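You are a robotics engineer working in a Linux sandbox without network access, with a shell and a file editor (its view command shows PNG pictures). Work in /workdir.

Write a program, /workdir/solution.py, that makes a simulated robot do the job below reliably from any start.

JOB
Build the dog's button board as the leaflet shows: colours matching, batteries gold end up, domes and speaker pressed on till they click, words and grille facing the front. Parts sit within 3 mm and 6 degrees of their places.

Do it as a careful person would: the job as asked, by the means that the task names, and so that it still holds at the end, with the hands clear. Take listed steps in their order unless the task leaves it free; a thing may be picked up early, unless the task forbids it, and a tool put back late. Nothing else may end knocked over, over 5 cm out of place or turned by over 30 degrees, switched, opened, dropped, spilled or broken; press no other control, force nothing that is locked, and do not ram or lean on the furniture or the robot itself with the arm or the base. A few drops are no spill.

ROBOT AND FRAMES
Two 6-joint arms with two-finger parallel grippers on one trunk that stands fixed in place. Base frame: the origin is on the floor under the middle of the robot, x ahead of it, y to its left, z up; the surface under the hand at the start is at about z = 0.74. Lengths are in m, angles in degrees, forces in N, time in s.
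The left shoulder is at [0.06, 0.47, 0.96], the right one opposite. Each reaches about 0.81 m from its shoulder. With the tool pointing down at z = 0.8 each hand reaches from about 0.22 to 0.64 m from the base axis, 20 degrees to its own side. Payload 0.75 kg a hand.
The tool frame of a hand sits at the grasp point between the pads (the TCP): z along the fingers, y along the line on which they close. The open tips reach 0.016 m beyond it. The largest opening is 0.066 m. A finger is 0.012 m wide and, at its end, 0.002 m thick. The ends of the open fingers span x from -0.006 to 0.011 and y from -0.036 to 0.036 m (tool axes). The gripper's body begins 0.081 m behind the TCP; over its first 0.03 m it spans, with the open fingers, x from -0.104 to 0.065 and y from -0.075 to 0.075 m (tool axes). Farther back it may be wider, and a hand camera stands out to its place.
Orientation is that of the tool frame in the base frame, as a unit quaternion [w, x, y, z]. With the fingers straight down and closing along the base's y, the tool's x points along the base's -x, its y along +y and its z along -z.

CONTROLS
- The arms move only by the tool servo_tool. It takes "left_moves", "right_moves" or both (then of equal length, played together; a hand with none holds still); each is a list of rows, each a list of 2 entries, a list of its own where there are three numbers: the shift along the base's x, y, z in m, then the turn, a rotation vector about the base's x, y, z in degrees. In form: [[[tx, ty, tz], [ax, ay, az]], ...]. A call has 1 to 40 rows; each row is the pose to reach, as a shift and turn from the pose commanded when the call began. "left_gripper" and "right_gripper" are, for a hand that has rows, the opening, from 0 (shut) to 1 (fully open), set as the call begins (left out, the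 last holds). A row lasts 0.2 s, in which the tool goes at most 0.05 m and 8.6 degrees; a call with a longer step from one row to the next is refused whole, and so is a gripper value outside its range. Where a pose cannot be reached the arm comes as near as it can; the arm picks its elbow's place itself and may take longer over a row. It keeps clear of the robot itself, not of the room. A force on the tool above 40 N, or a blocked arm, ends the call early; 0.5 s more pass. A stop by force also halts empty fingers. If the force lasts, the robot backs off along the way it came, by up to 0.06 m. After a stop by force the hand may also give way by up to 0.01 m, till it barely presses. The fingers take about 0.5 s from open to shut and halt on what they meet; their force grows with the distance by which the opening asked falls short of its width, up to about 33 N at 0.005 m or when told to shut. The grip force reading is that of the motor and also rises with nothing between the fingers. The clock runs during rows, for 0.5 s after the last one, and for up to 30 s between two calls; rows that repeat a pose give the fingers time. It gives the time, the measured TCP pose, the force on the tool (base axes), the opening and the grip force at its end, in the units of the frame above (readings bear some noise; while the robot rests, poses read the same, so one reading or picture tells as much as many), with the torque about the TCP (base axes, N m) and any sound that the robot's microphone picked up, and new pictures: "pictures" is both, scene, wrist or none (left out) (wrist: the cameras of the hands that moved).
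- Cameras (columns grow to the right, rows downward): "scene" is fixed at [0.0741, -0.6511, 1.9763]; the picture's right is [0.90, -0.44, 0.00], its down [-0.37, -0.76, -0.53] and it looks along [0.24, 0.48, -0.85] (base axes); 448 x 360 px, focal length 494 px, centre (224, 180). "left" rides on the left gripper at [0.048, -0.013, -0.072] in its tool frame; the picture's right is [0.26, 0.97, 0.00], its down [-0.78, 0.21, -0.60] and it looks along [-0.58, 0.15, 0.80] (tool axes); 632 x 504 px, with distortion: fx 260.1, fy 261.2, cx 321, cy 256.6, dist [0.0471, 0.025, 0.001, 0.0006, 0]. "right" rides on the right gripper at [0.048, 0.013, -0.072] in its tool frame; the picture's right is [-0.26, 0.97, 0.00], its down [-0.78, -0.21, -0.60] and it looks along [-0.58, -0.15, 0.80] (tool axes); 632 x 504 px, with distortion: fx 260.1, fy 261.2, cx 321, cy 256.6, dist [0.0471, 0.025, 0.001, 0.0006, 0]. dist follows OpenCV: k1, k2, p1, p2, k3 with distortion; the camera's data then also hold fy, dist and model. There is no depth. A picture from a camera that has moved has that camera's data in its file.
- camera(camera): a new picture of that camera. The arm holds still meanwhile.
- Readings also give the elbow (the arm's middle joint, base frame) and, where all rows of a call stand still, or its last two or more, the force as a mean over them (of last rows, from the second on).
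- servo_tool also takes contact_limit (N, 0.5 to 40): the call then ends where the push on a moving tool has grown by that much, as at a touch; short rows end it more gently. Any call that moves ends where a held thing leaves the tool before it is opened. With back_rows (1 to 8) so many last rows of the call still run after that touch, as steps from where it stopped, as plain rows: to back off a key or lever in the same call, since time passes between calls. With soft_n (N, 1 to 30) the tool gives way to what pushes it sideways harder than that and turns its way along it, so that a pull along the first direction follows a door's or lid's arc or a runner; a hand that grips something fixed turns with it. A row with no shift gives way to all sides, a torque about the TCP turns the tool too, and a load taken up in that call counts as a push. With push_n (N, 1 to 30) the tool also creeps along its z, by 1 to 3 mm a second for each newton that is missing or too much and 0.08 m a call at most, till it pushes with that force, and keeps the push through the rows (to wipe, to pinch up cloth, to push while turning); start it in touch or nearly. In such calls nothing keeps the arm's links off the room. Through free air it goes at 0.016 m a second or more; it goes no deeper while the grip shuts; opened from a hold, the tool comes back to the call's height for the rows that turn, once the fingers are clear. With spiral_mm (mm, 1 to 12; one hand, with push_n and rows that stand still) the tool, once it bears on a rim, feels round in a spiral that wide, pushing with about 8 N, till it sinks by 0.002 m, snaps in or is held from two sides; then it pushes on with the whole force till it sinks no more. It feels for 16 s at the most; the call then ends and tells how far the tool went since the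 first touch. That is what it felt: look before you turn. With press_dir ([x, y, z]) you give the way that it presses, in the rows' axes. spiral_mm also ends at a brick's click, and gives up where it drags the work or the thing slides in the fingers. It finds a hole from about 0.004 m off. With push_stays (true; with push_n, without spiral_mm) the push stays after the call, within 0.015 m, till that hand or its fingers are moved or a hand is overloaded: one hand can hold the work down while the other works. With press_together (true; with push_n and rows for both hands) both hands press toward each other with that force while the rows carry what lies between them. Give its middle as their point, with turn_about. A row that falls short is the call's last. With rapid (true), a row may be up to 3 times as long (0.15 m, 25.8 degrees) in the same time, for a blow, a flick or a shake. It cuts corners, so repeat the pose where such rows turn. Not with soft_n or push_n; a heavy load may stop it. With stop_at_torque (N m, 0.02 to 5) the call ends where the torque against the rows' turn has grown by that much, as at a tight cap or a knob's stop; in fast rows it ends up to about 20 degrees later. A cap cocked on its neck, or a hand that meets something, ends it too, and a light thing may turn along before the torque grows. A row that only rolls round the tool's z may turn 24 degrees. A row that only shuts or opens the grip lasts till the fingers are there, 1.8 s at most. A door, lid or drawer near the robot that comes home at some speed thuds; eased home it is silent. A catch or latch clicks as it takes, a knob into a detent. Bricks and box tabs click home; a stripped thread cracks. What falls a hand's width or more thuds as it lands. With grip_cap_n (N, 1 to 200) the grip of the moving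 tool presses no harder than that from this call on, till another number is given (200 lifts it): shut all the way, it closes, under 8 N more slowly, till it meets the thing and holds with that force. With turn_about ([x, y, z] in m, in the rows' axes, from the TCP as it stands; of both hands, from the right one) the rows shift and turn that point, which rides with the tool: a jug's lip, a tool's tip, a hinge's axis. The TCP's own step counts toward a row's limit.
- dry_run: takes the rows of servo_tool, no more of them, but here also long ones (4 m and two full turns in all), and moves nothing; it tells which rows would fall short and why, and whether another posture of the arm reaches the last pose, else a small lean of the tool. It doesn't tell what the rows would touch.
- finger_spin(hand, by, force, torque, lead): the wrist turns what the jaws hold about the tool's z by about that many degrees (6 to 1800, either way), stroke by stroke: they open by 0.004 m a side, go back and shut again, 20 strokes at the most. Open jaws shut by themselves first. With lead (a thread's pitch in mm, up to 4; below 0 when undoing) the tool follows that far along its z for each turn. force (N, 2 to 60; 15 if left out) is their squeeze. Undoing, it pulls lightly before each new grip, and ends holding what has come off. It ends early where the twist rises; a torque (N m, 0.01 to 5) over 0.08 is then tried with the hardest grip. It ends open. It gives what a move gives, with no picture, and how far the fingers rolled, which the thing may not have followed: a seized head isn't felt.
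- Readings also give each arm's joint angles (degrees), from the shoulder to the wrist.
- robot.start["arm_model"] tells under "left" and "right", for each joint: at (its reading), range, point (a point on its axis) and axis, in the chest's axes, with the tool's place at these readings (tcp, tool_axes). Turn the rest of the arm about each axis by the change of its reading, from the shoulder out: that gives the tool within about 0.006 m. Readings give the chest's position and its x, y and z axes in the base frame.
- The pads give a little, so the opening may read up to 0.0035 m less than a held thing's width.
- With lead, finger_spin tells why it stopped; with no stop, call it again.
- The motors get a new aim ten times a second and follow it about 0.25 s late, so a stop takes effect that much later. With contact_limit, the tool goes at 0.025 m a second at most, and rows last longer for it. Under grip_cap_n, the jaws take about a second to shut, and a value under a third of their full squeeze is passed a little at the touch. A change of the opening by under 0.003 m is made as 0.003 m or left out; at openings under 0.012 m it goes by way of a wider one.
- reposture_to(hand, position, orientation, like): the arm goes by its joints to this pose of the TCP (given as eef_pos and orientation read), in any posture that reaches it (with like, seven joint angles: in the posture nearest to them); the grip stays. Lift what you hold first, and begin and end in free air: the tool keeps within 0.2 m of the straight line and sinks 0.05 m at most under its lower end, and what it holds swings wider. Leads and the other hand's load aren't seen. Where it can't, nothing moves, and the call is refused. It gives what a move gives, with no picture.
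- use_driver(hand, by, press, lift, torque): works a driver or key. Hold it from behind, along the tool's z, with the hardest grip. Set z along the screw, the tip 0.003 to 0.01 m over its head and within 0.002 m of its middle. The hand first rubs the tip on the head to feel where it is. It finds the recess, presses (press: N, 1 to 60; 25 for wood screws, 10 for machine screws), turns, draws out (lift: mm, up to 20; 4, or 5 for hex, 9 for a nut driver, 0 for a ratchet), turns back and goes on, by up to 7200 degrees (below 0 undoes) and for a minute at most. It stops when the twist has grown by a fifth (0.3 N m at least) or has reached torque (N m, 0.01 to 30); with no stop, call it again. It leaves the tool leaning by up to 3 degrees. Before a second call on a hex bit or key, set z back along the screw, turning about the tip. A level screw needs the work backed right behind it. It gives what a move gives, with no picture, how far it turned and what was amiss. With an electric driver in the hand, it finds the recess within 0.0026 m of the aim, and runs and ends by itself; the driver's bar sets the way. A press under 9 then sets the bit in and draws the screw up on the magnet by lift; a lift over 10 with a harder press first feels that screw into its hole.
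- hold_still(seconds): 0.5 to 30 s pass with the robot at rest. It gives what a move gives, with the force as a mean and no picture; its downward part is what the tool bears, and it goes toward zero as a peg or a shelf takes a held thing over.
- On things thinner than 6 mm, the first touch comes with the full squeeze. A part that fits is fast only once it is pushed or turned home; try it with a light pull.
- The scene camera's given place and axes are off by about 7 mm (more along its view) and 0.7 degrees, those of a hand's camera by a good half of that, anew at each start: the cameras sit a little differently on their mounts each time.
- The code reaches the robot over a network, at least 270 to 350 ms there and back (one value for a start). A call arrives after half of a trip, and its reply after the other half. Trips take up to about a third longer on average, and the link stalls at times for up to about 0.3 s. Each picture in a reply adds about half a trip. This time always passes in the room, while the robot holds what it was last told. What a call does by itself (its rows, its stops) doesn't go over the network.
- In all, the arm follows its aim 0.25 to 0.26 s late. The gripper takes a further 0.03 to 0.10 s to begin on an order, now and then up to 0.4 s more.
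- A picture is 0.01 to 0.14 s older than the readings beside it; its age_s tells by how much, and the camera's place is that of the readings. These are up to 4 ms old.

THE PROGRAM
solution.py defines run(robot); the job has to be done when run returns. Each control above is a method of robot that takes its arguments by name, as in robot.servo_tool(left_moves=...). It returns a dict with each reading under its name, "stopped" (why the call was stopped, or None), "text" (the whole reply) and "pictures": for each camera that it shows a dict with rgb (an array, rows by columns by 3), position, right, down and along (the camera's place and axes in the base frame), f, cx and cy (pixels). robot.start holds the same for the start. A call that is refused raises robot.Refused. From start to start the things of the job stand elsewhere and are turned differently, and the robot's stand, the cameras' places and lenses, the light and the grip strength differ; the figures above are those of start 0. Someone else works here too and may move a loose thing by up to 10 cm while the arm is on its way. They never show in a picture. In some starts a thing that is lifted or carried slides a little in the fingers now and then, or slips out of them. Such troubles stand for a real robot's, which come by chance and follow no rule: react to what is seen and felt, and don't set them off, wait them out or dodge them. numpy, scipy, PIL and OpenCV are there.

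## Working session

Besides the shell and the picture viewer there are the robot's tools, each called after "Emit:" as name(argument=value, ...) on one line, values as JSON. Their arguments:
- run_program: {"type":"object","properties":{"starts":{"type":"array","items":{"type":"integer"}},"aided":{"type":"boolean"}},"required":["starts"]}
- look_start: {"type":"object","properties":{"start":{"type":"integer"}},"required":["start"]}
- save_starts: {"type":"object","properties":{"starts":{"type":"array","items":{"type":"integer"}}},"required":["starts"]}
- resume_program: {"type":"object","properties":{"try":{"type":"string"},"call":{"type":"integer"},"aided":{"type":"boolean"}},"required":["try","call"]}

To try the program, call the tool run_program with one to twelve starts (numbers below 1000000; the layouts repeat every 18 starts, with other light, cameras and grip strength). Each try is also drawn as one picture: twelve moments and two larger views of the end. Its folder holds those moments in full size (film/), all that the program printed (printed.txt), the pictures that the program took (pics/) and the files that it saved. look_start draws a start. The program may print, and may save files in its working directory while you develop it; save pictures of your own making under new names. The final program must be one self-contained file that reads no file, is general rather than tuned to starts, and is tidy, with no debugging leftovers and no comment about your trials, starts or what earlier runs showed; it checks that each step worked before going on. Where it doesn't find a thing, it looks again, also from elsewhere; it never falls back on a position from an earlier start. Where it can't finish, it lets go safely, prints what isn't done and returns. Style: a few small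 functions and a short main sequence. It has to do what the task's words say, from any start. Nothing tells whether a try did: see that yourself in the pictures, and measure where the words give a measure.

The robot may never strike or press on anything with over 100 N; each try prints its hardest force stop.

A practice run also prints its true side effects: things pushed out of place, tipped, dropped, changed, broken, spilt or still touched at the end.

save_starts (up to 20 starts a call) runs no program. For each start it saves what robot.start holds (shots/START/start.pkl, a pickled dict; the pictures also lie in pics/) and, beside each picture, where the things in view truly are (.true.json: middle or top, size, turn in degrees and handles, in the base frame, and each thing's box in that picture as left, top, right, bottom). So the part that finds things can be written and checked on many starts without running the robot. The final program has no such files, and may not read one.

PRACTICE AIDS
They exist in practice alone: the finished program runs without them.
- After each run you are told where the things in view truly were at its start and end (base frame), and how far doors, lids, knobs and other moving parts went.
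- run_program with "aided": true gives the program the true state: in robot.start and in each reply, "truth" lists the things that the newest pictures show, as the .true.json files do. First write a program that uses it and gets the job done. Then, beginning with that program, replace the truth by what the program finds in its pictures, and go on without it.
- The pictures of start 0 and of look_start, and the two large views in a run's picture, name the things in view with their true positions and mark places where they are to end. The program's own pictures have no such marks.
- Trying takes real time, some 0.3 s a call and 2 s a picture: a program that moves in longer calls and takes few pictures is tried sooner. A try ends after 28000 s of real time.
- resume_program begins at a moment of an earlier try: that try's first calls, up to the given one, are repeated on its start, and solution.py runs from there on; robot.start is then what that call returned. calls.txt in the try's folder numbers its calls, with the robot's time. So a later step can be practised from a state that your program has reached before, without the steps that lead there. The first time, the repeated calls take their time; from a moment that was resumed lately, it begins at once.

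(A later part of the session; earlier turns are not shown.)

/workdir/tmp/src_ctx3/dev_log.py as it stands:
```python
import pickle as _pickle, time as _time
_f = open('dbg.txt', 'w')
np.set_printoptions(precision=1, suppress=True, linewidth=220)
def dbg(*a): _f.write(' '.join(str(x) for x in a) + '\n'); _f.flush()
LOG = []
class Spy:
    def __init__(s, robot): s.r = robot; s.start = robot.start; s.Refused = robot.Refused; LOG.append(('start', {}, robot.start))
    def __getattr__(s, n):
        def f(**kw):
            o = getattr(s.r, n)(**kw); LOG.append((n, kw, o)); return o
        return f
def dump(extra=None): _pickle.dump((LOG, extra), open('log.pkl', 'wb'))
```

```bash
cd /workdir && ls && cat build.sh && wc -l src/* && cat src/a_*.py src/b_*.py
```

```text
__pycache__
build.sh
pics
runs
shots
solution.py
src
start0
tmp
#!/bin/bash
# ./build.sh            -> the plain program;   ./build.sh a b ... -> with src/a.py src/b.py appended
cd /workdir; cat src/[a-i]_*.py > solution.py
for f in "$@"; do cat src/$f.py >> solution.py; done
python3 -m py_compile solution.py
  102 src/a_geom.py
  181 src/b_arm.py
  140 src/c_vision.py
   50 src/d_board.py
   78 src/dev_log.py
  277 src/e_things.py
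  137 src/f_plan.py
  127 src/g_moves.py
  198 src/h_bench.py
  293 src/i_job.py
   34 src/x1.py
   30 src/x2.py
   63 src/x3.py
   20 src/x4.py
   18 src/x5.py
   35 src/x6.py
 1783 total
"""Build the dog's button board: six bases, six batteries, six domes, then the speaker.

Lengths are in mm, angles in degrees, and poses are 4x4 matrices in the robot's base frame.
"""
from contextlib import suppress
from copy import copy
from dataclasses import dataclass, replace
from itertools import chain, combinations, product, repeat

import cv2
import numpy as np
from numpy.linalg import inv, norm
from scipy.optimize import least_squares
from scipy.spatial.transform import Rotation


class Trouble(Exception):
    """A step could not be done."""


class Lost(Trouble):
    """A part is not where it should be."""


# ---------------------------------------------------------------- geometry

X, Y, Z = range(3)


def shift(x=0.0, y=0.0, z=0.0):
    offset = np.stack(np.broadcast_arrays(x, y, z), -1)
    pose = np.tile(np.eye(4), offset.shape[:-1] + (1, 1))
    pose[..., :3, 3] = offset
    return pose


def turn(axis, degrees):
    angle = np.radians(degrees)
    i, j = (axis + 1) % 3, (axis + 2) % 3
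    pose = np.tile(np.eye(4), np.shape(angle) + (1, 1))
    pose[..., i, i] = pose[..., j, j] = np.cos(angle)
    pose[..., j, i], pose[..., i, j] = np.sin(angle), -np.sin(angle)
    return pose


def nudge(v):
    """The pose made of a shift v[:3] and a rotation vector v[3:]."""
    pose = np.eye(4)
    pose[:3, :3], pose[:3, 3] = cv2.Rodrigues(np.radians(v[3:]))[0], v[:3]
    return pose


def gap(start, end):
    """Shift and rotation vector, in base axes, that take one pose to another."""
    rotation = Rotation.from_matrix(end[:3, :3] @ start[:3, :3].T)
    return np.r_[end[:3, 3] - start[:3, 3], rotation.as_rotvec(degrees=True)]


def moved(pose, v):
    """The pose shifted by v[:3] and turned about its own origin by v[3:], in base axes."""
    return shift(*pose[:3, 3]) @ nudge(v) @ shift(*-pose[:3, 3]) @ pose


def apply(pose, points):
    return points @ np.swapaxes(pose[..., :3, :3], -1, -2) + pose[..., None, :3, 3]


def bearing(v):
    return np.degrees(np.arctan2(v[..., 1], v[..., 0]))


def wrap(degrees):
    return (degrees + 180) % 360 - 180


def downward(azimuth, tilt, roll=0.0):
    """Fingers down, their tips leaning by tilt towards the azimuth."""
    return turn(Z, azimuth) @ turn(Y, -tilt) @ turn(X, roll) @ turn(Y, 180)


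def rings(*radius_height):
    a = np.linspace(0, 2 * np.pi, 48, endpoint=False)
    return np.vstack([np.c_[r * np.cos(a), r * np.sin(a), np.full(48, z)] for r, z in radius_height])


def block(xs, ys, zs, step):
    axes = [np.linspace(a, b, 1 + int(np.ceil(abs(b - a) / step))) for a, b in (xs, ys, zs)]
    return np.array(list(product(*axes)))


def solve(misses, spread):
    """The correction, expected within spread, that best explains misses of about 1 and outliers."""
    spread = np.asarray(spread, float)
    free = np.diag(spread)[:, spread > 0]

    def cost(u):
        miss = misses(free @ u)
        return np.r_[np.sign(miss) * np.sqrt(np.log1p(miss ** 2)), u]

    return free @ least_squares(cost, np.zeros(free.shape[1]), method="lm", ftol=1e-4).x


# ---------------------------------------------------------------- the arms

UPPER_ARM, FOREARM, HAND, REACH = (60.0, 0.0, 300.0), 300.0, 199.7, 598.5
LOWEST, HIGHEST = np.array([[-173, -102, 22, -173, 4, -173], [173, 69, 173, 173, 124, 173]])
SPARE = np.array([3, 3, 10, 8, 8, 13])              # what a planned pose leaves of a joint's range
PLAY = np.array([0.12, 1.0, 0.3, 0.1, 0.15, 0.1])   # a joint rests this far short of its command
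SAG = 0.0025                                        # the shoulder sinks this much per mm of reach
STIFFNESS = np.array([43, 265, 227, 30, 100, 10])   # N m per radian
OPEN, HOVER = 66.0, 45.0


class Arm:
    """One arm. Its joint angles q are as read; `errors` turns them into true poses."""

    def __init__(self, robot, side):
        self.robot, self.side = robot, side
        self.shoulder = np.array([60.0, 470.0 if side == "left" else -470.0, 960.0])
        self.mounts = []                # the camera's pose on the hand, as each picture gives it
        self.errors = np.zeros(18)      # six each for the joints, the camera's mount and the stand
        self.clicks = 0
        self.read(robot.start)
        self.command, self.leads = self.forward(self.q), np.zeros(6)

    def forward(self, q):
        q = np.moveaxis(q, -1, 0)
        return (shift(*self.shoulder) @ turn(Z, q[0]) @ turn(Y, q[1]) @ shift(*UPPER_ARM)
                @ turn(Y, q[2]) @ shift(z=FOREARM) @ turn(Z, q[3]) @ turn(Y, q[4])
                @ turn(Z, q[5]) @ shift(z=HAND))

    def inverse(self, pose):
        wrist = pose[..., :3, 3] - HAND * pose[..., :3, 2] - self.shoulder
        upper, crank = norm(UPPER_ARM), np.arctan2(UPPER_ARM[0], UPPER_ARM[2])
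        cosine = ((wrist ** 2).sum(-1) - upper ** 2 - FOREARM ** 2) / (2 * upper * FOREARM)
        bend = np.arccos(np.clip(cosine, -1, 1))
        lean = np.arctan2(norm(wrist[..., :2], axis=-1), wrist[..., 2]) - crank
        lean = lean - np.arctan2(FOREARM * np.sin(bend), upper + FOREARM * np.cos(bend))
        waist, shoulder, elbow = bearing(wrist), np.degrees(lean), np.degrees(bend + crank)
        m = turn(Y, -shoulder - elbow) @ turn(Z, -waist) @ pose
        return np.stack([waist, shoulder, elbow, bearing(m[..., :2, 2]),
                         np.degrees(np.arccos(np.clip(m[..., 2, 2], -1, 1))),
                         bearing(m[..., 2, :2] * [-1, 1])], -1)

    def joints(self, pose, spare=0):
        """Joint readings at which the tool truly has this pose; NaN where it is out of reach."""
        q = self.inverse(inv(self.stand(self.errors)) @ pose) - self.errors[:6]
        return np.where(((q > LOWEST + spare) & (q < HIGHEST - spare)).all(-1, keepdims=True), q, np.nan)

    def stand(self, errors):
        return moved(shift(*self.shoulder), errors[12:]) @ shift(*-self.shoulder)

    def tool(self, q=None, errors=None):
        """The tool's true pose, by default as it is now."""
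        errors = self.errors if errors is None else errors
        return self.stand(errors) @ self.forward((self.q if q is None else q) + errors[:6])

    def lens(self):
        """The camera's true pose in the tool frame."""
        return moved(nudge(np.mean(self.mounts, 0)), self.errors[6:12])

    def heading(self, point):
        return bearing(point[..., :2] - self.shoulder[:2])

    def raised(self, pose, height, back=0.0):
        """The pose higher up, drawn towards the shoulder by back and as far as the reach demands."""
        x, y, z = np.moveaxis(pose[..., :3, 3] - HAND * pose[..., :3, 2] - self.shoulder - self.errors[12:15], -1, 0)
        limit = np.sqrt(np.maximum(REACH ** 2 - (z + height) ** 2, 0))
        inward = np.minimum(np.hypot(x, y) - back, limit) / np.hypot(x, y) - 1
        return shift(x * inward, y * inward, height) @ pose

    def read(self, reply):
        side = self.side
        pose = shift(*1000 * np.array(reply[side + "_eef_pos"]))
        pose[:3, :3] = Rotation.from_quat(np.roll(reply[side + "_orientation"], -1)).as_matrix()
        self.q, self.reply = self.inverse(pose), reply
        self.opening = 1000 * reply[side + "_opening"]
        self.force = np.array(reply[side + "_force"])
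        self.clicks += any(sound in str(reply.get("heard")) for sound in ("snap", "click"))

    def call(self, control, **arguments):
        try:
            self.read(getattr(self.robot, control)(**arguments))
        except self.robot.Refused as reason:
            raise Trouble(f"a move was refused: {reason}") from reason

    def send(self, poses, opening=None, **options):
        """Command these poses in turn. Returns why the call was stopped, or None."""
        rows = []
        for pose in poses:
            last = rows[-1] if rows else self.command
            step = gap(last, pose)
            count = 1 + int(max(norm(step[:3]) / 46, norm(step[3:]) / 8))
            rows += [moved(last, step * (k + 1) / count) for k in range(count)]
        if opening is not None:
            options[self.side + "_gripper"] = min(opening / OPEN, 1.0)
        for first in range(0, len(rows), 40):
            batch = rows[first:first + 40]
            steps = [gap(self.command, pose) for pose in batch]
            options[self.side + "_moves"] = [[list(s[:3] / 1000), list(s[3:])] for s in steps]
            self.call("servo_tool", **options)
            if self.reply["stopped"]:
                here = self.forward(self.q)
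                self.command = min(batch, key=lambda pose: norm(gap(pose, here)))
                return self.reply["stopped"]
            self.command = batch[-1]
        return None

    def aims(self, path):
        """Commands that make the joints follow a path in spite of their sag and play."""
        aims = []
        for q, step in zip(path, np.diff(np.vstack([self.q, path]), axis=0)):
            self.leads = np.clip(self.leads + step / 0.15, -1, 1)
            aims.append(q + PLAY * self.leads)
            aims[-1][1] -= SAG * norm(self.forward(q)[:2, 3] - self.shoulder[:2])
        return self.forward(np.array(aims))

    def path(self, start, end, step=30.0):
        """Poses from start to end, with the wrist on a straight line."""
        ends = []
        for pose in (start, end):
            wrist = pose[:3, 3] - HAND * pose[:3, 2]
            upright = turn(Z, -self.heading(wrist)) @ pose @ turn(Y, 180)
            angles = Rotation.from_matrix(upright[:3, :3]).as_euler("ZYX", degrees=True)
            ends.append(np.r_[wrist, angles[0] + self.heading(wrist), -angles[1], angles[2]])
        change = ends[1] - ends[0]
        count = 1 + int(max(norm(gap(start, end)[:3]), 5 * norm(change[3:])) / step)
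        v = np.linspace(ends[0], ends[1], count + 1)[1:].T
        return shift(*v[:3]) @ downward(*v[3:]) @ shift(z=HAND)

    def move(self, *stops, step=30.0, **options):
        """Go through true tool poses."""
        legs = [self.path(a, b, step) for a, b in zip((self.tool(),) + stops, stops)]
        path = self.joints(np.concatenate(legs))
        if np.isnan(path[-1]).any():
            raise Trouble("a place is out of reach")
        if self.send(self.aims(path[~np.isnan(path[:, 0])]), **options):
            raise Trouble(self.reply["stopped"])

    def settle(self, q):
        """Go a short way by the joints. That is steadier than the servo, and makes the command known."""
        pose = self.aims([q])[0]
        quaternion = np.roll(Rotation.from_matrix(pose[:3, :3]).as_quat(), 1)
        self.call("reposture_to", hand=self.side, position=list(pose[:3, 3] / 1000),
                  orientation=list(quaternion), like=list(self.reply[self.side + "_joint angles"]))
        self.command = pose

    def creep(self, poses):
        """Step down through poses, making up for each miss on the next step. Returns False if blocked."""
        trim = np.zeros(3)
        for pose, gain in zip(poses, chain([0, 0.8], repeat(0.5))):
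            q = self.joints(shift(*trim) @ pose)
            if np.isnan(q).any():
                raise Trouble("a place is out of reach")
            self.settle(q)
            miss = (pose - self.tool())[:3, 3]
            if miss[Z] < -5:
                return False
            trim += gain * miss
        return True

    def push(self, forces):
        """Bear straight down with each force in turn until there is a click, then ease off."""
        start, clicks = self.q, self.clicks
        levers = (self.forward(start + np.eye(6) / 100) - self.forward(start))[:, Z, 3] * 100
        bend = -np.degrees(np.degrees(levers / 1000) / STIFFNESS)       # of the joints, per newton
        for newtons in forces:
            if self.send([*self.aims([start + newtons * bend])] * 3) or self.clicks > clicks:
                break
        self.settle(self.q)

    def feel(self, **options):
        """Go straight down till the tool bears on something, then ease off."""
        self.send([self.command] * 10, push_n=10, press_dir=[0, 0, -1], **options)
        self.settle(self.q)

    def rest(self, rows=1, **options):
        """Stand still, with the command drawn back into the joints' play so that they don't creep."""
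        q = self.inverse(self.command) - PLAY * self.leads * 0.6
        self.leads = self.leads * 0.4
        return self.send([self.forward(q)] * rows, **options)
```

```bash
cd /workdir && cat src/x6.py src/dev_log.py
```

```text
def _rep(a,q):
    c=q+PLAY*a.leads;c[1]-=SAG*norm(a.forward(q)[:2,3]-a.shoulder[:2]);pose=a.forward(c)
    quaternion = np.roll(Rotation.from_matrix(pose[:3, :3]).as_quat(), 1)
    a.call("reposture_to", hand=a.side, position=list(pose[:3, 3] / 1000),orientation=list(quaternion), like=list(a.reply[a.side + "_joint angles"]));a.command=pose
def _run(robot):
    b=Bench(robot);b.board=Board(np.eye(4),{});rng=np.random.default_rng(0);b.things=[];a=b.arms[0]
    r=b.arms[1];r.move(shift(330,-470,1030)@downward(0,0),step=40)
    cases=[(440,210,-33,0),(445,55,-47,0),(520,210,-30,0),(520,60,-40,15),(510,90,-40,5),(440,130,0,30),(470,150,-30,-10),(460,100,-60,25),(450,0,-50,10),(520,-5,-45,25),(530,80,-100,40),(580,165,-90,20),(450,-80,-50,30),(380,250,-30,10)]
    V={'A':(.4,6,0,4),'B':(.4,6,1,4),'C':(.4,1e9,1,4),'D':(None,1e9,1,4),'E':(.65,1e9,1,4),'F':(None,1e9,0,4)}
    for name,(share,st,wrist,step) in V.items():
        M=[]
        for x,y,az,tilt in cases:
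            P=shift(x+rng.normal()*2,y+rng.normal()*2,800)@downward(az,tilt);q=a.joints(P)
            if not q[2]>35: continue
            Rz=turn(Z,a.heading(P[:3,3]))[:3,:3]
            J=np.array([(lambda T:T[:3,3]-HAND*T[:3,2])(a.forward(q+e)) for e in np.vstack([np.zeros(6),np.eye(6)[1:3]/100])]);J=J[1:]-J[0];J/=J[:,2:]
            slope=np.array([0,0,1.]) if share is None else (1-share)*J[0]+share*J[1]
            side=rng.choice([1,1,-1]);slope=slope+Rz[:,1]*side/st
            line=lambda h:shift(*slope*h)@P
            H=a.raised(shift(*slope[:2]*34)@P,34);S=shift(380+rng.normal()*30,y+side*80+60,840)@downward(-30,0)
            if np.isnan(a.joints(S)).any(): S=shift(360,150,840)@downward(-30,0)
            a.move(S,a.raised(H,rng.choice([0.01,15,30])),H,step=40);a.rest(4)
            P=moved(P,rng.normal(size=6)*[.8,.8,.5,.5,.5,.3])
            a.leads=np.clip((a.joints(line(0))-a.joints(line(4)))/0.06,-1,1)
            trim=np.zeros(3);m=[];h=min(30,(a.tool()-P)[2,3]-2)
            for i in range(14):
                h-=step;G=line(h);w=G[:3,3]-HAND*G[:3,2]
                C=shift(*w)@nudge(np.r_[0,0,0,np.degrees(np.cross([0,0,1],trim)/(G[2,3]-w[2]))])@shift(*-w)@G if wrist else shift(*trim)@G
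                q=a.joints(C)
                if np.isnan(q).any(): break
                _rep(a,q);ha=(a.tool()-P)[2,3];e=(line(ha)-a.tool())[:3,3];m.append(np.r_[(-Rz.T@e)[:2],ha,ha-h])
                trim+=([0.5,0.7]+[0.5]*20)[i]*e
                if ha<-2: break
            m=np.array(m);dbg(name,a.q[2].round(),np.round(100*Rz.T@slope)[:2],*m[:,:3],'lag',m[-1,3].round(1),'rot',gap(P,a.tool())[3:]);M+=list(m[-3:])
        M=np.array(M);_print(name,len(M),'rms',np.sqrt((M[:,:2]**2).mean(0)).round(2).tolist(),'max',abs(M[:,:2]).max(0).round(1).tolist(),'lag',M[:,3].mean().round(1),M[:,3].std().round(1))


# ================= development wrapper (not part of the final program)
import pickle as _pickle, time as _time, traceback as _tb
_f = open('dbg.txt', 'w')
np.set_printoptions(precision=1, suppress=True, linewidth=220)
def dbg(*a): _f.write(' '.join(str(x) for x in a) + '\n'); _f.flush()
LOG, STATES, _B = [], [], []
class Spy:
    def __init__(s, robot): s.r = robot; s.start = robot.start; s.Refused = robot.Refused; LOG.append(('start', {}, robot.start))
    def __getattr__(s, n):
        def f(**kw):
            o = getattr(s.r, n)(**kw); c = dict(o)
            c['pictures'] = {k: {**p, 'rgb': cv2.imencode('.png', p['rgb'], [cv2.IMWRITE_PNG_COMPRESSION, 1])[1]} for k, p in (o.get('pictures') or {}).items()}
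            LOG.append((n, kw, c))
            if o.get('heard'): dbg('      heard', len(LOG) - 1, o['heard'])
            return o
        return f
def _state(b):
    return dict(k=len(LOG) - 1, arms=[{k: copy(v) for k, v in a.__dict__.items() if k not in ('robot', 'reply')} for a in b.arms], busy=[a.side for a in b.busy],
                things=[dict(t.__dict__) for t in b.things], board=b.board.pose, sockets=b.board.sockets, leaflet=b.leaflet, clicked=set(b.board.clicked))
def _truth(thing):
    for n, kw, o in LOG[::-1]:
        if o.get('pictures'):
            T = [t for t in o.get('truth') or [] if thing.kind in t['name'] and (thing.kind in ('battery', 'speaker') or thing.colour in t['name'])]
            B = [t for t in o.get('truth') or [] if t['name'] == 'button board']
            if not T: return ''
            t = min(T, key=lambda t: norm(np.array(t['centre']) * 1000 - thing.middle)); y = lambda t: [v for k, v in t.items() if 'yaw' in k or 'turn' in k]
            return f"true {np.array(t['centre']) * 1000} {y(t)} board {np.array(B[0]['centre']) * 1000 if B else ''} {y(B[0]) if B else ''}"
def _wrap(owner, name, after=None, before=None):
    old = owner[name] if isinstance(owner, dict) else getattr(owner, name)
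    def new(*a, **k):
        s = before(*a, **k) if before else None
        r = old(*a, **k)
        if after: after(s, r, *a, **k)
        return r
    owner.__setitem__(name, new) if isinstance(owner, dict) else setattr(owner, name, new)
_G, _V = globals(), [False]
def _desc(a, T):
    az = bearing(T[:3, 1]) - 90; tilt = np.degrees(np.arctan2(T[:2, 2] @ [np.cos(np.radians(az)), np.sin(np.radians(az))], -T[2, 2]))
    return f'({T[0,3]:.0f},{T[1,3]:.0f}) az{wrap(az):.0f} t{tilt:.0f} J3 {a.joints(T)[2]:.0f}'
def _adv(b, t, m):
    STATES.append(_state(b)); _V[0] = True
    dbg('##', len(LOG) - 1, t, b.board.fault(t), m.arm.side, _desc(m.arm, t.pose @ m.grip), '->', _desc(m.arm, m.target @ m.grip), 'FINAL' if m.final else 'stage', round(m.cost, 1), 'lean', np.degrees(np.arccos(min(m.target[2, 2], 1))).round(), 'cpu', round(_time.process_time()))
_wrap(_G, 'advance', lambda s, r, b, t, m: dbg('   => fitted', t.fitted, b.board.fault(t)), _adv)
_wrap(_G, 'fit', lambda s, r, t, shots, *a: _V[0] and dbg('    fit', len(LOG) - 1, 'board' if isinstance(t, Board) else t, np.round(r * 100), gap(s, t.pose)), lambda t, *a: t.pose)
_wrap(_G, 'read_word', lambda s, r, t, shots: _V[0] and dbg('    word', r, gap(s, t.pose)[5].round(1)), lambda t, *a: t.pose)
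_wrap(_G, 'read_grille', lambda s, r, t, shots: dbg('    grille', len(LOG) - 1, r, t.pose[:3, 0], t.pose[:3, 2]))
_wrap(_G, 'measure', lambda s, r, b, t, shots: dbg('    measure', len(LOG) - 1, t, gap(b.seat(t), t.pose), b.fault(t), _truth(t)))
_wrap(_G, 'put', lambda s, r, b, t, m, **k: dbg('    PUT' if r else '    RIM', len(LOG) - 1, t, k, turn(Z, -m.arm.heading(m.tool[:3, 3]))[:3, :3] @ gap(m.tool, m.arm.tool())[:3], gap(m.tool, m.arm.tool())[3:]))
_wrap(_G, 'carry', lambda s, r, b, t, m: r or dbg('    RECARRY', len(LOG) - 1))
_wrap(_G, 'plan', lambda s, r, b, t, holding=None: holding and dbg('    REPLAN', len(LOG) - 1, r.final, r.cost))
_wrap(_G, 'review', None, lambda b, k: dbg('  review', len(LOG) - 1, k))
_wrap(Board, 'follow', lambda s, r, b, shots: r or dbg('    BOARDLOST', len(LOG) - 1))
_C = []
def _creep(s, r, a, poses):
    R = turn(Z, -a.heading(poses[-1][:3, 3]))[:3, :3]
    dbg('    creep', len(LOG) - 1, r, *[R @ gap(p, t)[:3] for p, t in zip(poses, _C[s:])], 'rot', gap(poses[-1], a.tool())[3:], 'Fz', a.force[2], 'open', round(a.opening, 1))
_wrap(Arm, 'settle', lambda s, r, a, q: _C.append(a.tool()))
_wrap(Arm, 'creep', _creep, lambda *a: len(_C))
def _push(s, r, a, n=None, **k):
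    s, first = s; h = a.heading(s[:3, 3]); R = turn(Z, -h)[:3, :3]; o = LOG[-2][2]
    dbg('    push' if n else '    FEEL', len(LOG) - 2, n or k, 'went', R @ gap(s, a.tool())[:3], gap(s, a.tool())[3:], 'Fz', [e[2][a.side + '_force'][2] for e in LOG[first:]], 'F', R @ o[a.side + '_force'], (o['stopped'] or '')[:80])
_wrap(Arm, 'push', _push, lambda a, *x, **k: (a.tool(), len(LOG)))
_wrap(Arm, 'feel', _push, lambda a, *x, **k: (a.tool(), len(LOG)))
def _upd(b, shots): _V[0] = False
_wrap(Bench, 'update', lambda s, r, b, shots: dbg('  update', len(LOG) - 1, len(shots), [sum(t.kind == k for t in b.things) for k in SOLIDS], [(str(t), t.middle, t.pose[2, 2].round(2)) for t in b.things if not t.fitted and (t.perched or not t.upright)], 'cpu', round(_time.process_time())), _upd)
_wrap(Bench, '__init__', lambda s, r, b, robot: _B.append(b))
_print = print
def print(*a): _print(*[str(x)[:70] for x in a]); dbg('!!', len(LOG) - 1, *a, [f'{f.name}:{f.lineno}' for x in a if isinstance(x, Exception) for f in _tb.extract_tb(x.__traceback__) if f.name != 'new'])
_run = run
def run(robot):
    try: _run(Spy(robot))
    except Exception: _print('CRASH', _tb.format_exc()[-900:]); dbg('!! CRASH', _tb.format_exc())
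    finally:
        b = _B[0]; STATES.append(_state(b))
        _pickle.dump((LOG, dict(states=STATES, heights=b.heights, bare=getattr(b, 'bare', None))), open('log.pkl', 'wb'))
        _print('fitted', [sum(t.kind == k and t.fitted for t in b.things) for k in SOLIDS], 'calls', len(LOG))
```

```bash
cd /workdir && cat src/g_*.py src/h_*.py
```

```text
# ---------------------------------------------------------------- choosing grips

PAD = shift(-2.5, 0, -13)       # the tool, from the middle of the fingertips
GRIP_HEIGHTS = {"base": 12.5, "battery": 17.0, "dome": 10.0}
ENTRY = {"base": 7.0, "battery": 17.0, "dome": 5.0, "speaker": 7.0}     # how far a part goes in
LEANS = np.array([0, 10, 13, 16])       # where the slot is far off, the speaker goes in leaning
WAYS = {"base": [UPRIGHT], "dome": [UPRIGHT], "battery": [UPRIGHT, LYING],
        "speaker": [UPRIGHT, ON_END, inv(ON_END)]}


@dataclass
class Move:
    arm: Arm
    grip: np.ndarray        # the tool's pose in the part's frame
    width: float
    target: np.ndarray      # the part's pose where it is let go
    final: bool
    cost: float

    @property
    def tool(self):
        return self.target @ self.grip


def grips(kind):
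    """Poses of the tool in a part's frame, and the part's width between the fingers."""
    if kind != "speaker":
        tilts = range(-150, 151, 5) if kind == "battery" else range(-45, 51, 5)
        azimuth, tilt = np.array(list(product(range(0, 360, 10), tilts))).T
        poses = shift(z=GRIP_HEIGHTS[kind]) @ downward(azimuth, tilt) @ PAD
        return poses, np.full(len(poses), np.ptp(SOLIDS[kind][:, 0]))
    offset, azimuth, tilt = np.array(list(product((-30, -15, 0, 15, 30), (90, -90), range(-180, 180, 10)))).T
    across_faces = shift(0, offset, 27) @ downward(azimuth, tilt) @ PAD
    across_height = shift(0, offset, 23) @ turn(Y, 90) @ downward(azimuth, tilt) @ PAD
    return np.concatenate([across_faces, across_height]), np.repeat([28.0, 46.0], len(offset))


def jaws(width):
    """How far to open for a part of this width."""
    return min(width + 14, OPEN)


def effort(arm, terrain, tools, width):
    """How awkward each pose of the tool is for an arm; inf where it is out of reach or touches."""
    q, costs = arm.joints(tools, SPARE), np.full(len(tools), np.inf)
    reachable = np.flatnonzero(~np.isnan(q[:, 0]))
    above = arm.joints(arm.raised(tools[reachable], HOVER + 10), SPARE / 2)
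    reachable = reachable[abs(above - q[reachable]).max(1) < 30]
    for k in np.array_split(reachable, 1 + len(reachable) // 2000):
        palm = terrain.room(tools[k], PALM)
        k, palm = k[palm >= 5], palm[palm >= 5]
        tips = terrain.room(tools[k], np.vstack(fingers(jaws(width))), headroom=0.5)
        stretch, lean = np.clip(48 - q[k, 2], 0, None) / 10, 3 * (1 + tools[k, 2, 2])
        costs[k] = np.where(tips >= 2, stretch + lean + abs(q[k, 5]) / 300 + 8 / (palm + 3) + 6 / (tips + 3), np.inf)
    return costs


def efforts(arms, terrain, places, poses, widths):
    """The effort for each place of a part, each arm and each grip."""
    costs = np.full((len(places), len(arms), len(poses)), np.inf)
    upwards = np.einsum("pi,gij->pgj", places[:, 2, :3], poses[:, :3, :3])
    for width in set(widths):
        p, g = np.nonzero((upwards[..., Z] < -0.45) & (abs(upwards[..., Y]) < 0.22) & (widths == width))
        tools = places[p] @ poses[g]
        keys = (tools.reshape(-1, 16) @ np.sqrt(np.arange(2, 18))).round(6)
        _, first, same = np.unique(keys, return_index=True, return_inverse=True)
        for a, arm in enumerate(arms):
            costs[p, a, g] = effort(arm, terrain, tools[first], width)[same]
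    pads = (poses @ inv(PAD))[:, :3, 3]
    return costs + abs(pads[:, 1]) / 100 + (pads[:, 2].max() - pads[:, 2]) / 20


def free_spots(bare, heights, size, arms):
    """Places with room for a part: many between the arms, and a few nearer to each."""
    room = CELL * cv2.distanceTransform(np.uint8(bare & (heights <= TABLE)), cv2.DIST_L2, 5)
    reach = np.array([norm(GRID - arm.shoulder[:2], axis=-1) for arm in arms])
    spots = []
    for distance in [reach.max(0)] * 14 + [abs(reach[0] - 480), abs(reach[1] - 480)] * 3:
        merit = np.where(room > size + 4, 2 * np.minimum(room, size + 14) - distance, -np.inf)
        if merit.max() > -np.inf:
            spots.append(GRID.reshape(-1, 2)[merit.argmax()])
            room[norm(GRID - spots[-1], axis=-1) < 22] = 0
    return spots


def rests(bench, thing, terrain):
    """Poses in which a part could be set down on the table to be gripped anew."""
    size, step = (48, 20) if thing.kind == "speaker" else (RADIUS[thing.kind] + 2, 10)
    ways = WAYS[thing.kind][:1 if thing.upright else None]
    spots = free_spots(bench.bare, terrain.heights, size, bench.arms)
    return np.array([resting(thing.kind, way, *spot, yaw)
                     for way, spot, yaw in product(ways, spots, range(0, 360, step))])


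def first_grips(bench, thing, terrain, holding):
    """A part's grips, their widths, and the effort for each arm to take it by them now."""
    poses, widths = grips(thing.kind)
    if holding:
        costs = np.full((len(bench.arms), len(poses) + 1), np.inf)
        costs[bench.arms.index(holding.arm), -1] = 0
        return np.r_[poses, [holding.grip]], np.r_[widths, holding.width], costs
    costs = efforts(bench.arms, terrain, thing.pose[None], poses, widths)[0]
    for arm, tool in bench.failed:
        costs[bench.arms.index(arm)] += 3 * (norm((thing.pose @ poses - tool) * [50, 50, 50, 1], axis=(1, 2)) < 25)
    return poses, widths, costs


def plan(bench, thing, holding=None):
    """The next move on a part's cheapest way to a seat, by way of the table if need be."""
    terrain, seats, leans = bench.terrain(thing), bench.board.seats(thing), np.zeros(1)
    if thing.kind == "speaker":
        seats, leans = seats @ shift(-14 + 3 * (LEANS > 0)) @ turn(Y, -LEANS) @ shift(14), LEANS
    poses, widths, taking = first_grips(bench, thing, terrain, holding)
    direct = efforts(bench.arms, terrain, shift(z=ENTRY[thing.kind] / 2) @ seats, poses, widths)
    direct += leans[:, None, None] / 3
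    places, total = seats, taking + direct + (np.inf if thing.kind == "speaker" and not thing.known else 0)
    if total.min() > 8:
        stops = rests(bench, thing, terrain)
        staging, onward = efforts(bench.arms, terrain, stops, poses, widths), direct.min(0)
        for _ in range(3):
            via = staging + 3 + (staging + onward).min((1, 2), keepdims=True)
            onward = np.minimum(onward, via.min(0))
        places, total = np.concatenate([seats, stops]), np.concatenate([total, taking + via])
    p, a, g = np.unravel_index(total.argmin(), total.shape)
    return Move(bench.arms[a], poses[g], widths[g], places[p], p < len(seats), total[p, a, g])


# ---------------------------------------------------------------- the work bench

# Views for the left arm, mirrored for the right: x and y from the board, distance, azimuth, tilt, ray.
BOARD_VIEWS = [(-21, 0, 300, 40, 0, 30), (-21, 0, 260, 5, -5, 38), (-21, 0, 230, -15, 15, 8),
               (-21, 0, 250, -45, 28, 8), (-21, 0, 280, -45, -20, 40), (-21, 0, 250, -80, 20, 8),
               (-21, 0, 250, -95, 0, 36), (-21, 0, 260, -145, -15, 8)]
TABLE_VIEWS = [(-200, 40, 280, -20, -20, 12), (-190, 130, 260, 15, 5, 10), (-200, 230, 300, -10, -20, 12),
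               (-190, 300, 260, 10, 0, 14), (-190, 400, 300, -25, -20, 12), (-70, 370, 280, 20, -20, 12),
               (-60, 220, 260, 0, -15, 12), (50, 250, 280, 10, 0, 10), (110, 380, 300, -20, -15, 14)]
SEATS = {"base": 0.0, "battery": 4.0, "dome": 16.0}     # a part's foot above its socket's floor
SLOT = np.array([78.15, 0.0, SOCKET_FLOOR - TABLE])
SUNK = {"base": 3.5, "battery": 8.5, "dome": 4.5, "speaker": 5.5}       # lower than this, it is in
COUNTS = {"base": 6, "battery": 6, "dome": 6, "speaker": 1}


class Board:
    """The board, its sockets by colour, and the parts fitted to it, which move with it."""

    def __init__(self, pose, sockets):
        self.pose, self.sockets, self.parts = pose, sockets, []
        self.clicked = set()        # the names of the parts that were heard to click home

    def traces(self, shot, pose):
        for colour, socket in self.sockets.items():
            stack = [part for part in self.parts if part.colour == colour]
            if stack:
                yield from stack[-1].traces(shot, pose @ shift(*socket) @ shift(z=SEATS[stack[-1].kind]))
            else:
                yield *shot.outline(apply(pose, socket + DISC)), colour

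    def spot(self, shots):
        """Rough poses that put at least four sockets under patches of their colours."""
        for shot in shots:
            patches = [(socket, middle) for colour, socket in self.sockets.items()
                       for middle, narrow, wide, _ in shot.blobs(colour, BOARD_TOP + 6) if 32 < narrow and wide < 85]
            for (a, at), (b, bt) in combinations(patches, 2):
                pose = shift(*at[:2], self.pose[Z, 3]) @ turn(Z, bearing(bt - at) - bearing(b - a)) @ shift(*-a[:2])
                if sum(norm((apply(pose, socket)[0] - middle)[:2]) < 12 for socket, middle in patches) >= 4:
                    yield pose

    def follow(self, shots):
        """Keep up with the board as it slides. Returns False if the pictures show that it has gone."""
        before, found = self.pose, False
        for self.pose in chain([before], self.spot(shots)):
            shares = fit(self, shots, (3, 3, 0.5, 0, 0, 1.5), 12)
            if found := max(shares, default=0) > 0.45:
                break
        self.pose = shift(z=before[Z, 3] - self.pose[Z, 3]) @ self.pose if found else before
        for part in self.parts:
            part.pose = self.pose @ inv(before) @ part.pose
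        return found or not len(shares)

    def covers(self, thing):
        return (abs(apply(inv(self.pose), thing.middle)[0, :2]) < BOARD[-1, :2]).all()

    def seats(self, thing):
        """The free poses in which a part would be in its place."""
        if thing.kind == "speaker":
            return self.pose[None] @ shift(*SLOT)
        taken = [part.pose[:3, 3] for part in self.parts if part.kind == thing.kind and part is not thing]
        seats = [self.pose @ shift(*socket) @ shift(z=SEATS[thing.kind])
                 for colour, socket in self.sockets.items() if thing.colour in (colour, "gold")]
        yaws = [0] if thing.kind == "dome" else range(0, 360, 10)
        return np.array([seat @ turn(Z, yaw) for seat in seats for yaw in yaws
                         if all(norm(seat[:3, 3] - place) > 20 for place in taken)])

    def seat(self, thing):
        """The seat that is nearest to a part."""
        return min(self.seats(thing), key=lambda seat: norm(gap(seat, thing.pose)))

    def fault(self, thing):
        """What keeps a part from being home: it is "out", "high" or "askew"; or None."""
        miss = gap(self.seat(thing), thing.pose)
        tilt = norm((thing.pose - self.pose)[:3, Z]) * 180 / np.pi
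        if (norm(miss[:2]) > 3.5 or miss[Z] > SUNK[thing.kind] or tilt > (8 if thing.kind == "battery" else 4)
                or thing.kind == "speaker" and abs(miss[5]) > 5):
            return "out"
        if thing.kind in ("base", "battery"):
            return "high" if miss[Z] > 3.5 else None
        if str(thing) not in self.clicked:
            return "high"
        return "askew" if thing.kind == "dome" and (abs(miss[5]) > 3 or not thing.known) else None


class Bench:
    """The two arms, and what is known of the table before them."""

    def __init__(self, robot):
        self.arms = [Arm(robot, side) for side in ("left", "right")]
        self.busy = set(self.arms)
        self.things, self.leaflet = [], None
        self.failed = []        # arms and tool poses of the grips that came to nothing
        self.heights = np.full(GRID.shape[:2], TABLE + 210)
        for arm in self.arms:
            arm.settle(arm.q)

    def terrain(self, *without):
        heights = self.heights.copy()
        if self.leaflet is not None:
            raise_to(heights, apply(self.board.pose, BOARD))
        for thing in self.things:
            if thing not in without:
                raise_to(heights, thing.solid)
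        return Terrain(heights)

    def park(self, arm):
        home = shift(330, arm.shoulder[1], 1030) @ downward(0, 0)
        arm.move(*route(arm, self.terrain(), home, hand(OPEN)), step=40)
        self.busy.discard(arm)

    def go(self, arm, pose, terrain, points, **options):
        """Take one arm to a pose, with the other out of its way."""
        for other in self.busy - {arm}:
            self.park(other)
        self.busy.add(arm)
        arm.move(*route(arm, terrain, pose, points), step=40, **options)

    def look(self, arm, target, distance, azimuth, tilt, ray):
        terrain = self.terrain()
        pose = lookout(arm, terrain, target, distance, azimuth, tilt, ray)
        self.go(arm, pose, terrain, hand(OPEN), opening=OPEN)
        shot = Shot(arm)
        return shot if self.leaflet is None else shot.without(apply(self.leaflet, LEAFLET))

    def overlook(self, arm):
        """A picture of the whole board."""
        middle = apply(self.board.pose, SOCKETS).mean(0)
        return self.look(arm, middle, 270, arm.heading(middle) / 2, 12, 10)

    def tour(self, views):
        """Pictures from both hands of the places round the board."""
        shots = []
        for arm, side in zip(self.arms, (1, -1)):
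            for x, y, distance, azimuth, tilt, ray in views:
                with suppress(Trouble):
                    target = apply(self.board.pose, np.array([x, side * y, 0]))[0]
                    shots.append(self.look(arm, target, distance, side * azimuth, tilt, ray))
        return shots

    def circle(self, target, distance):
        """Pictures of a place from four sides."""
        arm, shots = min(self.arms, key=lambda arm: norm(arm.shoulder - target)), []
        for swing, tilt, ray in ((0, 15, 10), (50, 0, 28), (0, -15, 10), (-50, 0, 28)):
            with suppress(Trouble):
                shots.append(self.look(arm, target, distance, arm.heading(target) + swing, tilt, ray))
        return shots

    def find_board(self):
        for distance, y, x in product((380, 440), (70, -60, 200), (490, 400, 580)):
            with suppress(Trouble):
                found = spot_board(self.look(self.arms[0], np.array([x, y, TABLE]), distance, -15, 15, 8))
                if found:
                    return Board(*found)
        raise Trouble("the board was not found")

    def survey(self):
        """Look the table over, calibrate the arms on it, and find the parts."""
        board = self.board = self.find_board()
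        self.heights = np.maximum(fixtures(board.pose @ shift(120)), TABLE + 100)
        shots = self.tour(BOARD_VIEWS + TABLE_VIEWS)
        for window in (40, 8):
            calibrate(self.arms, shots, board, [], window)
        leaflet = inv(board.pose) @ find_leaflet(shots, board.pose)
        shots = [shot.without(apply(board.pose @ leaflet, LEAFLET)) for shot in shots]
        self.things = detect(shots, guesses(shots, TABLE), [])
        calibrate(self.arms, shots, board, [thing for thing in self.things if thing.kind in ("base", "dome")], 6)
        self.leaflet = board.pose @ leaflet
        self.update(shots)
        self.bare, clutter = find_clutter(shots, board.pose, self.leaflet, self.things)
        self.heights = np.maximum(clutter, fixtures(self.leaflet))

    def update(self, shots):
        """Bring the list of loose parts into line with new pictures."""
        self.board.follow(shots)
        for thing in [thing for thing in self.things if not thing.fitted]:
            shares = fit(thing, nearest(shots, thing), thing.freedom)
            if len(shares) > 1 and shares.max() < 0.5:
                self.things.remove(thing)
        perched = [thing for floor in (BOARD_TOP - 3, BOARD_TOP + 12) for thing in guesses(shots, floor)]
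        self.things = detect(shots, [*guesses(shots, TABLE), *filter(self.board.covers, perched)], self.things)
        for thing in self.things:
            if thing.kind == "dome" and not thing.fitted:
                thing.known |= read_word(thing, nearest(shots, thing))

    def loose(self, kind):
        return [thing for thing in self.things if thing.kind == kind and not thing.fitted]

    def missing(self, kind):
        return COUNTS[kind] - sum(thing.kind == kind for thing in self.things)

    def search(self, kind, place):
        """Look for the missing parts of a kind: round a place first, then all over the table."""
        looks = (lambda: self.circle(place, 240), lambda: self.tour(BOARD_VIEWS[2::2] + TABLE_VIEWS))
        for look in looks:
            if self.missing(kind):
                self.update(look())
```

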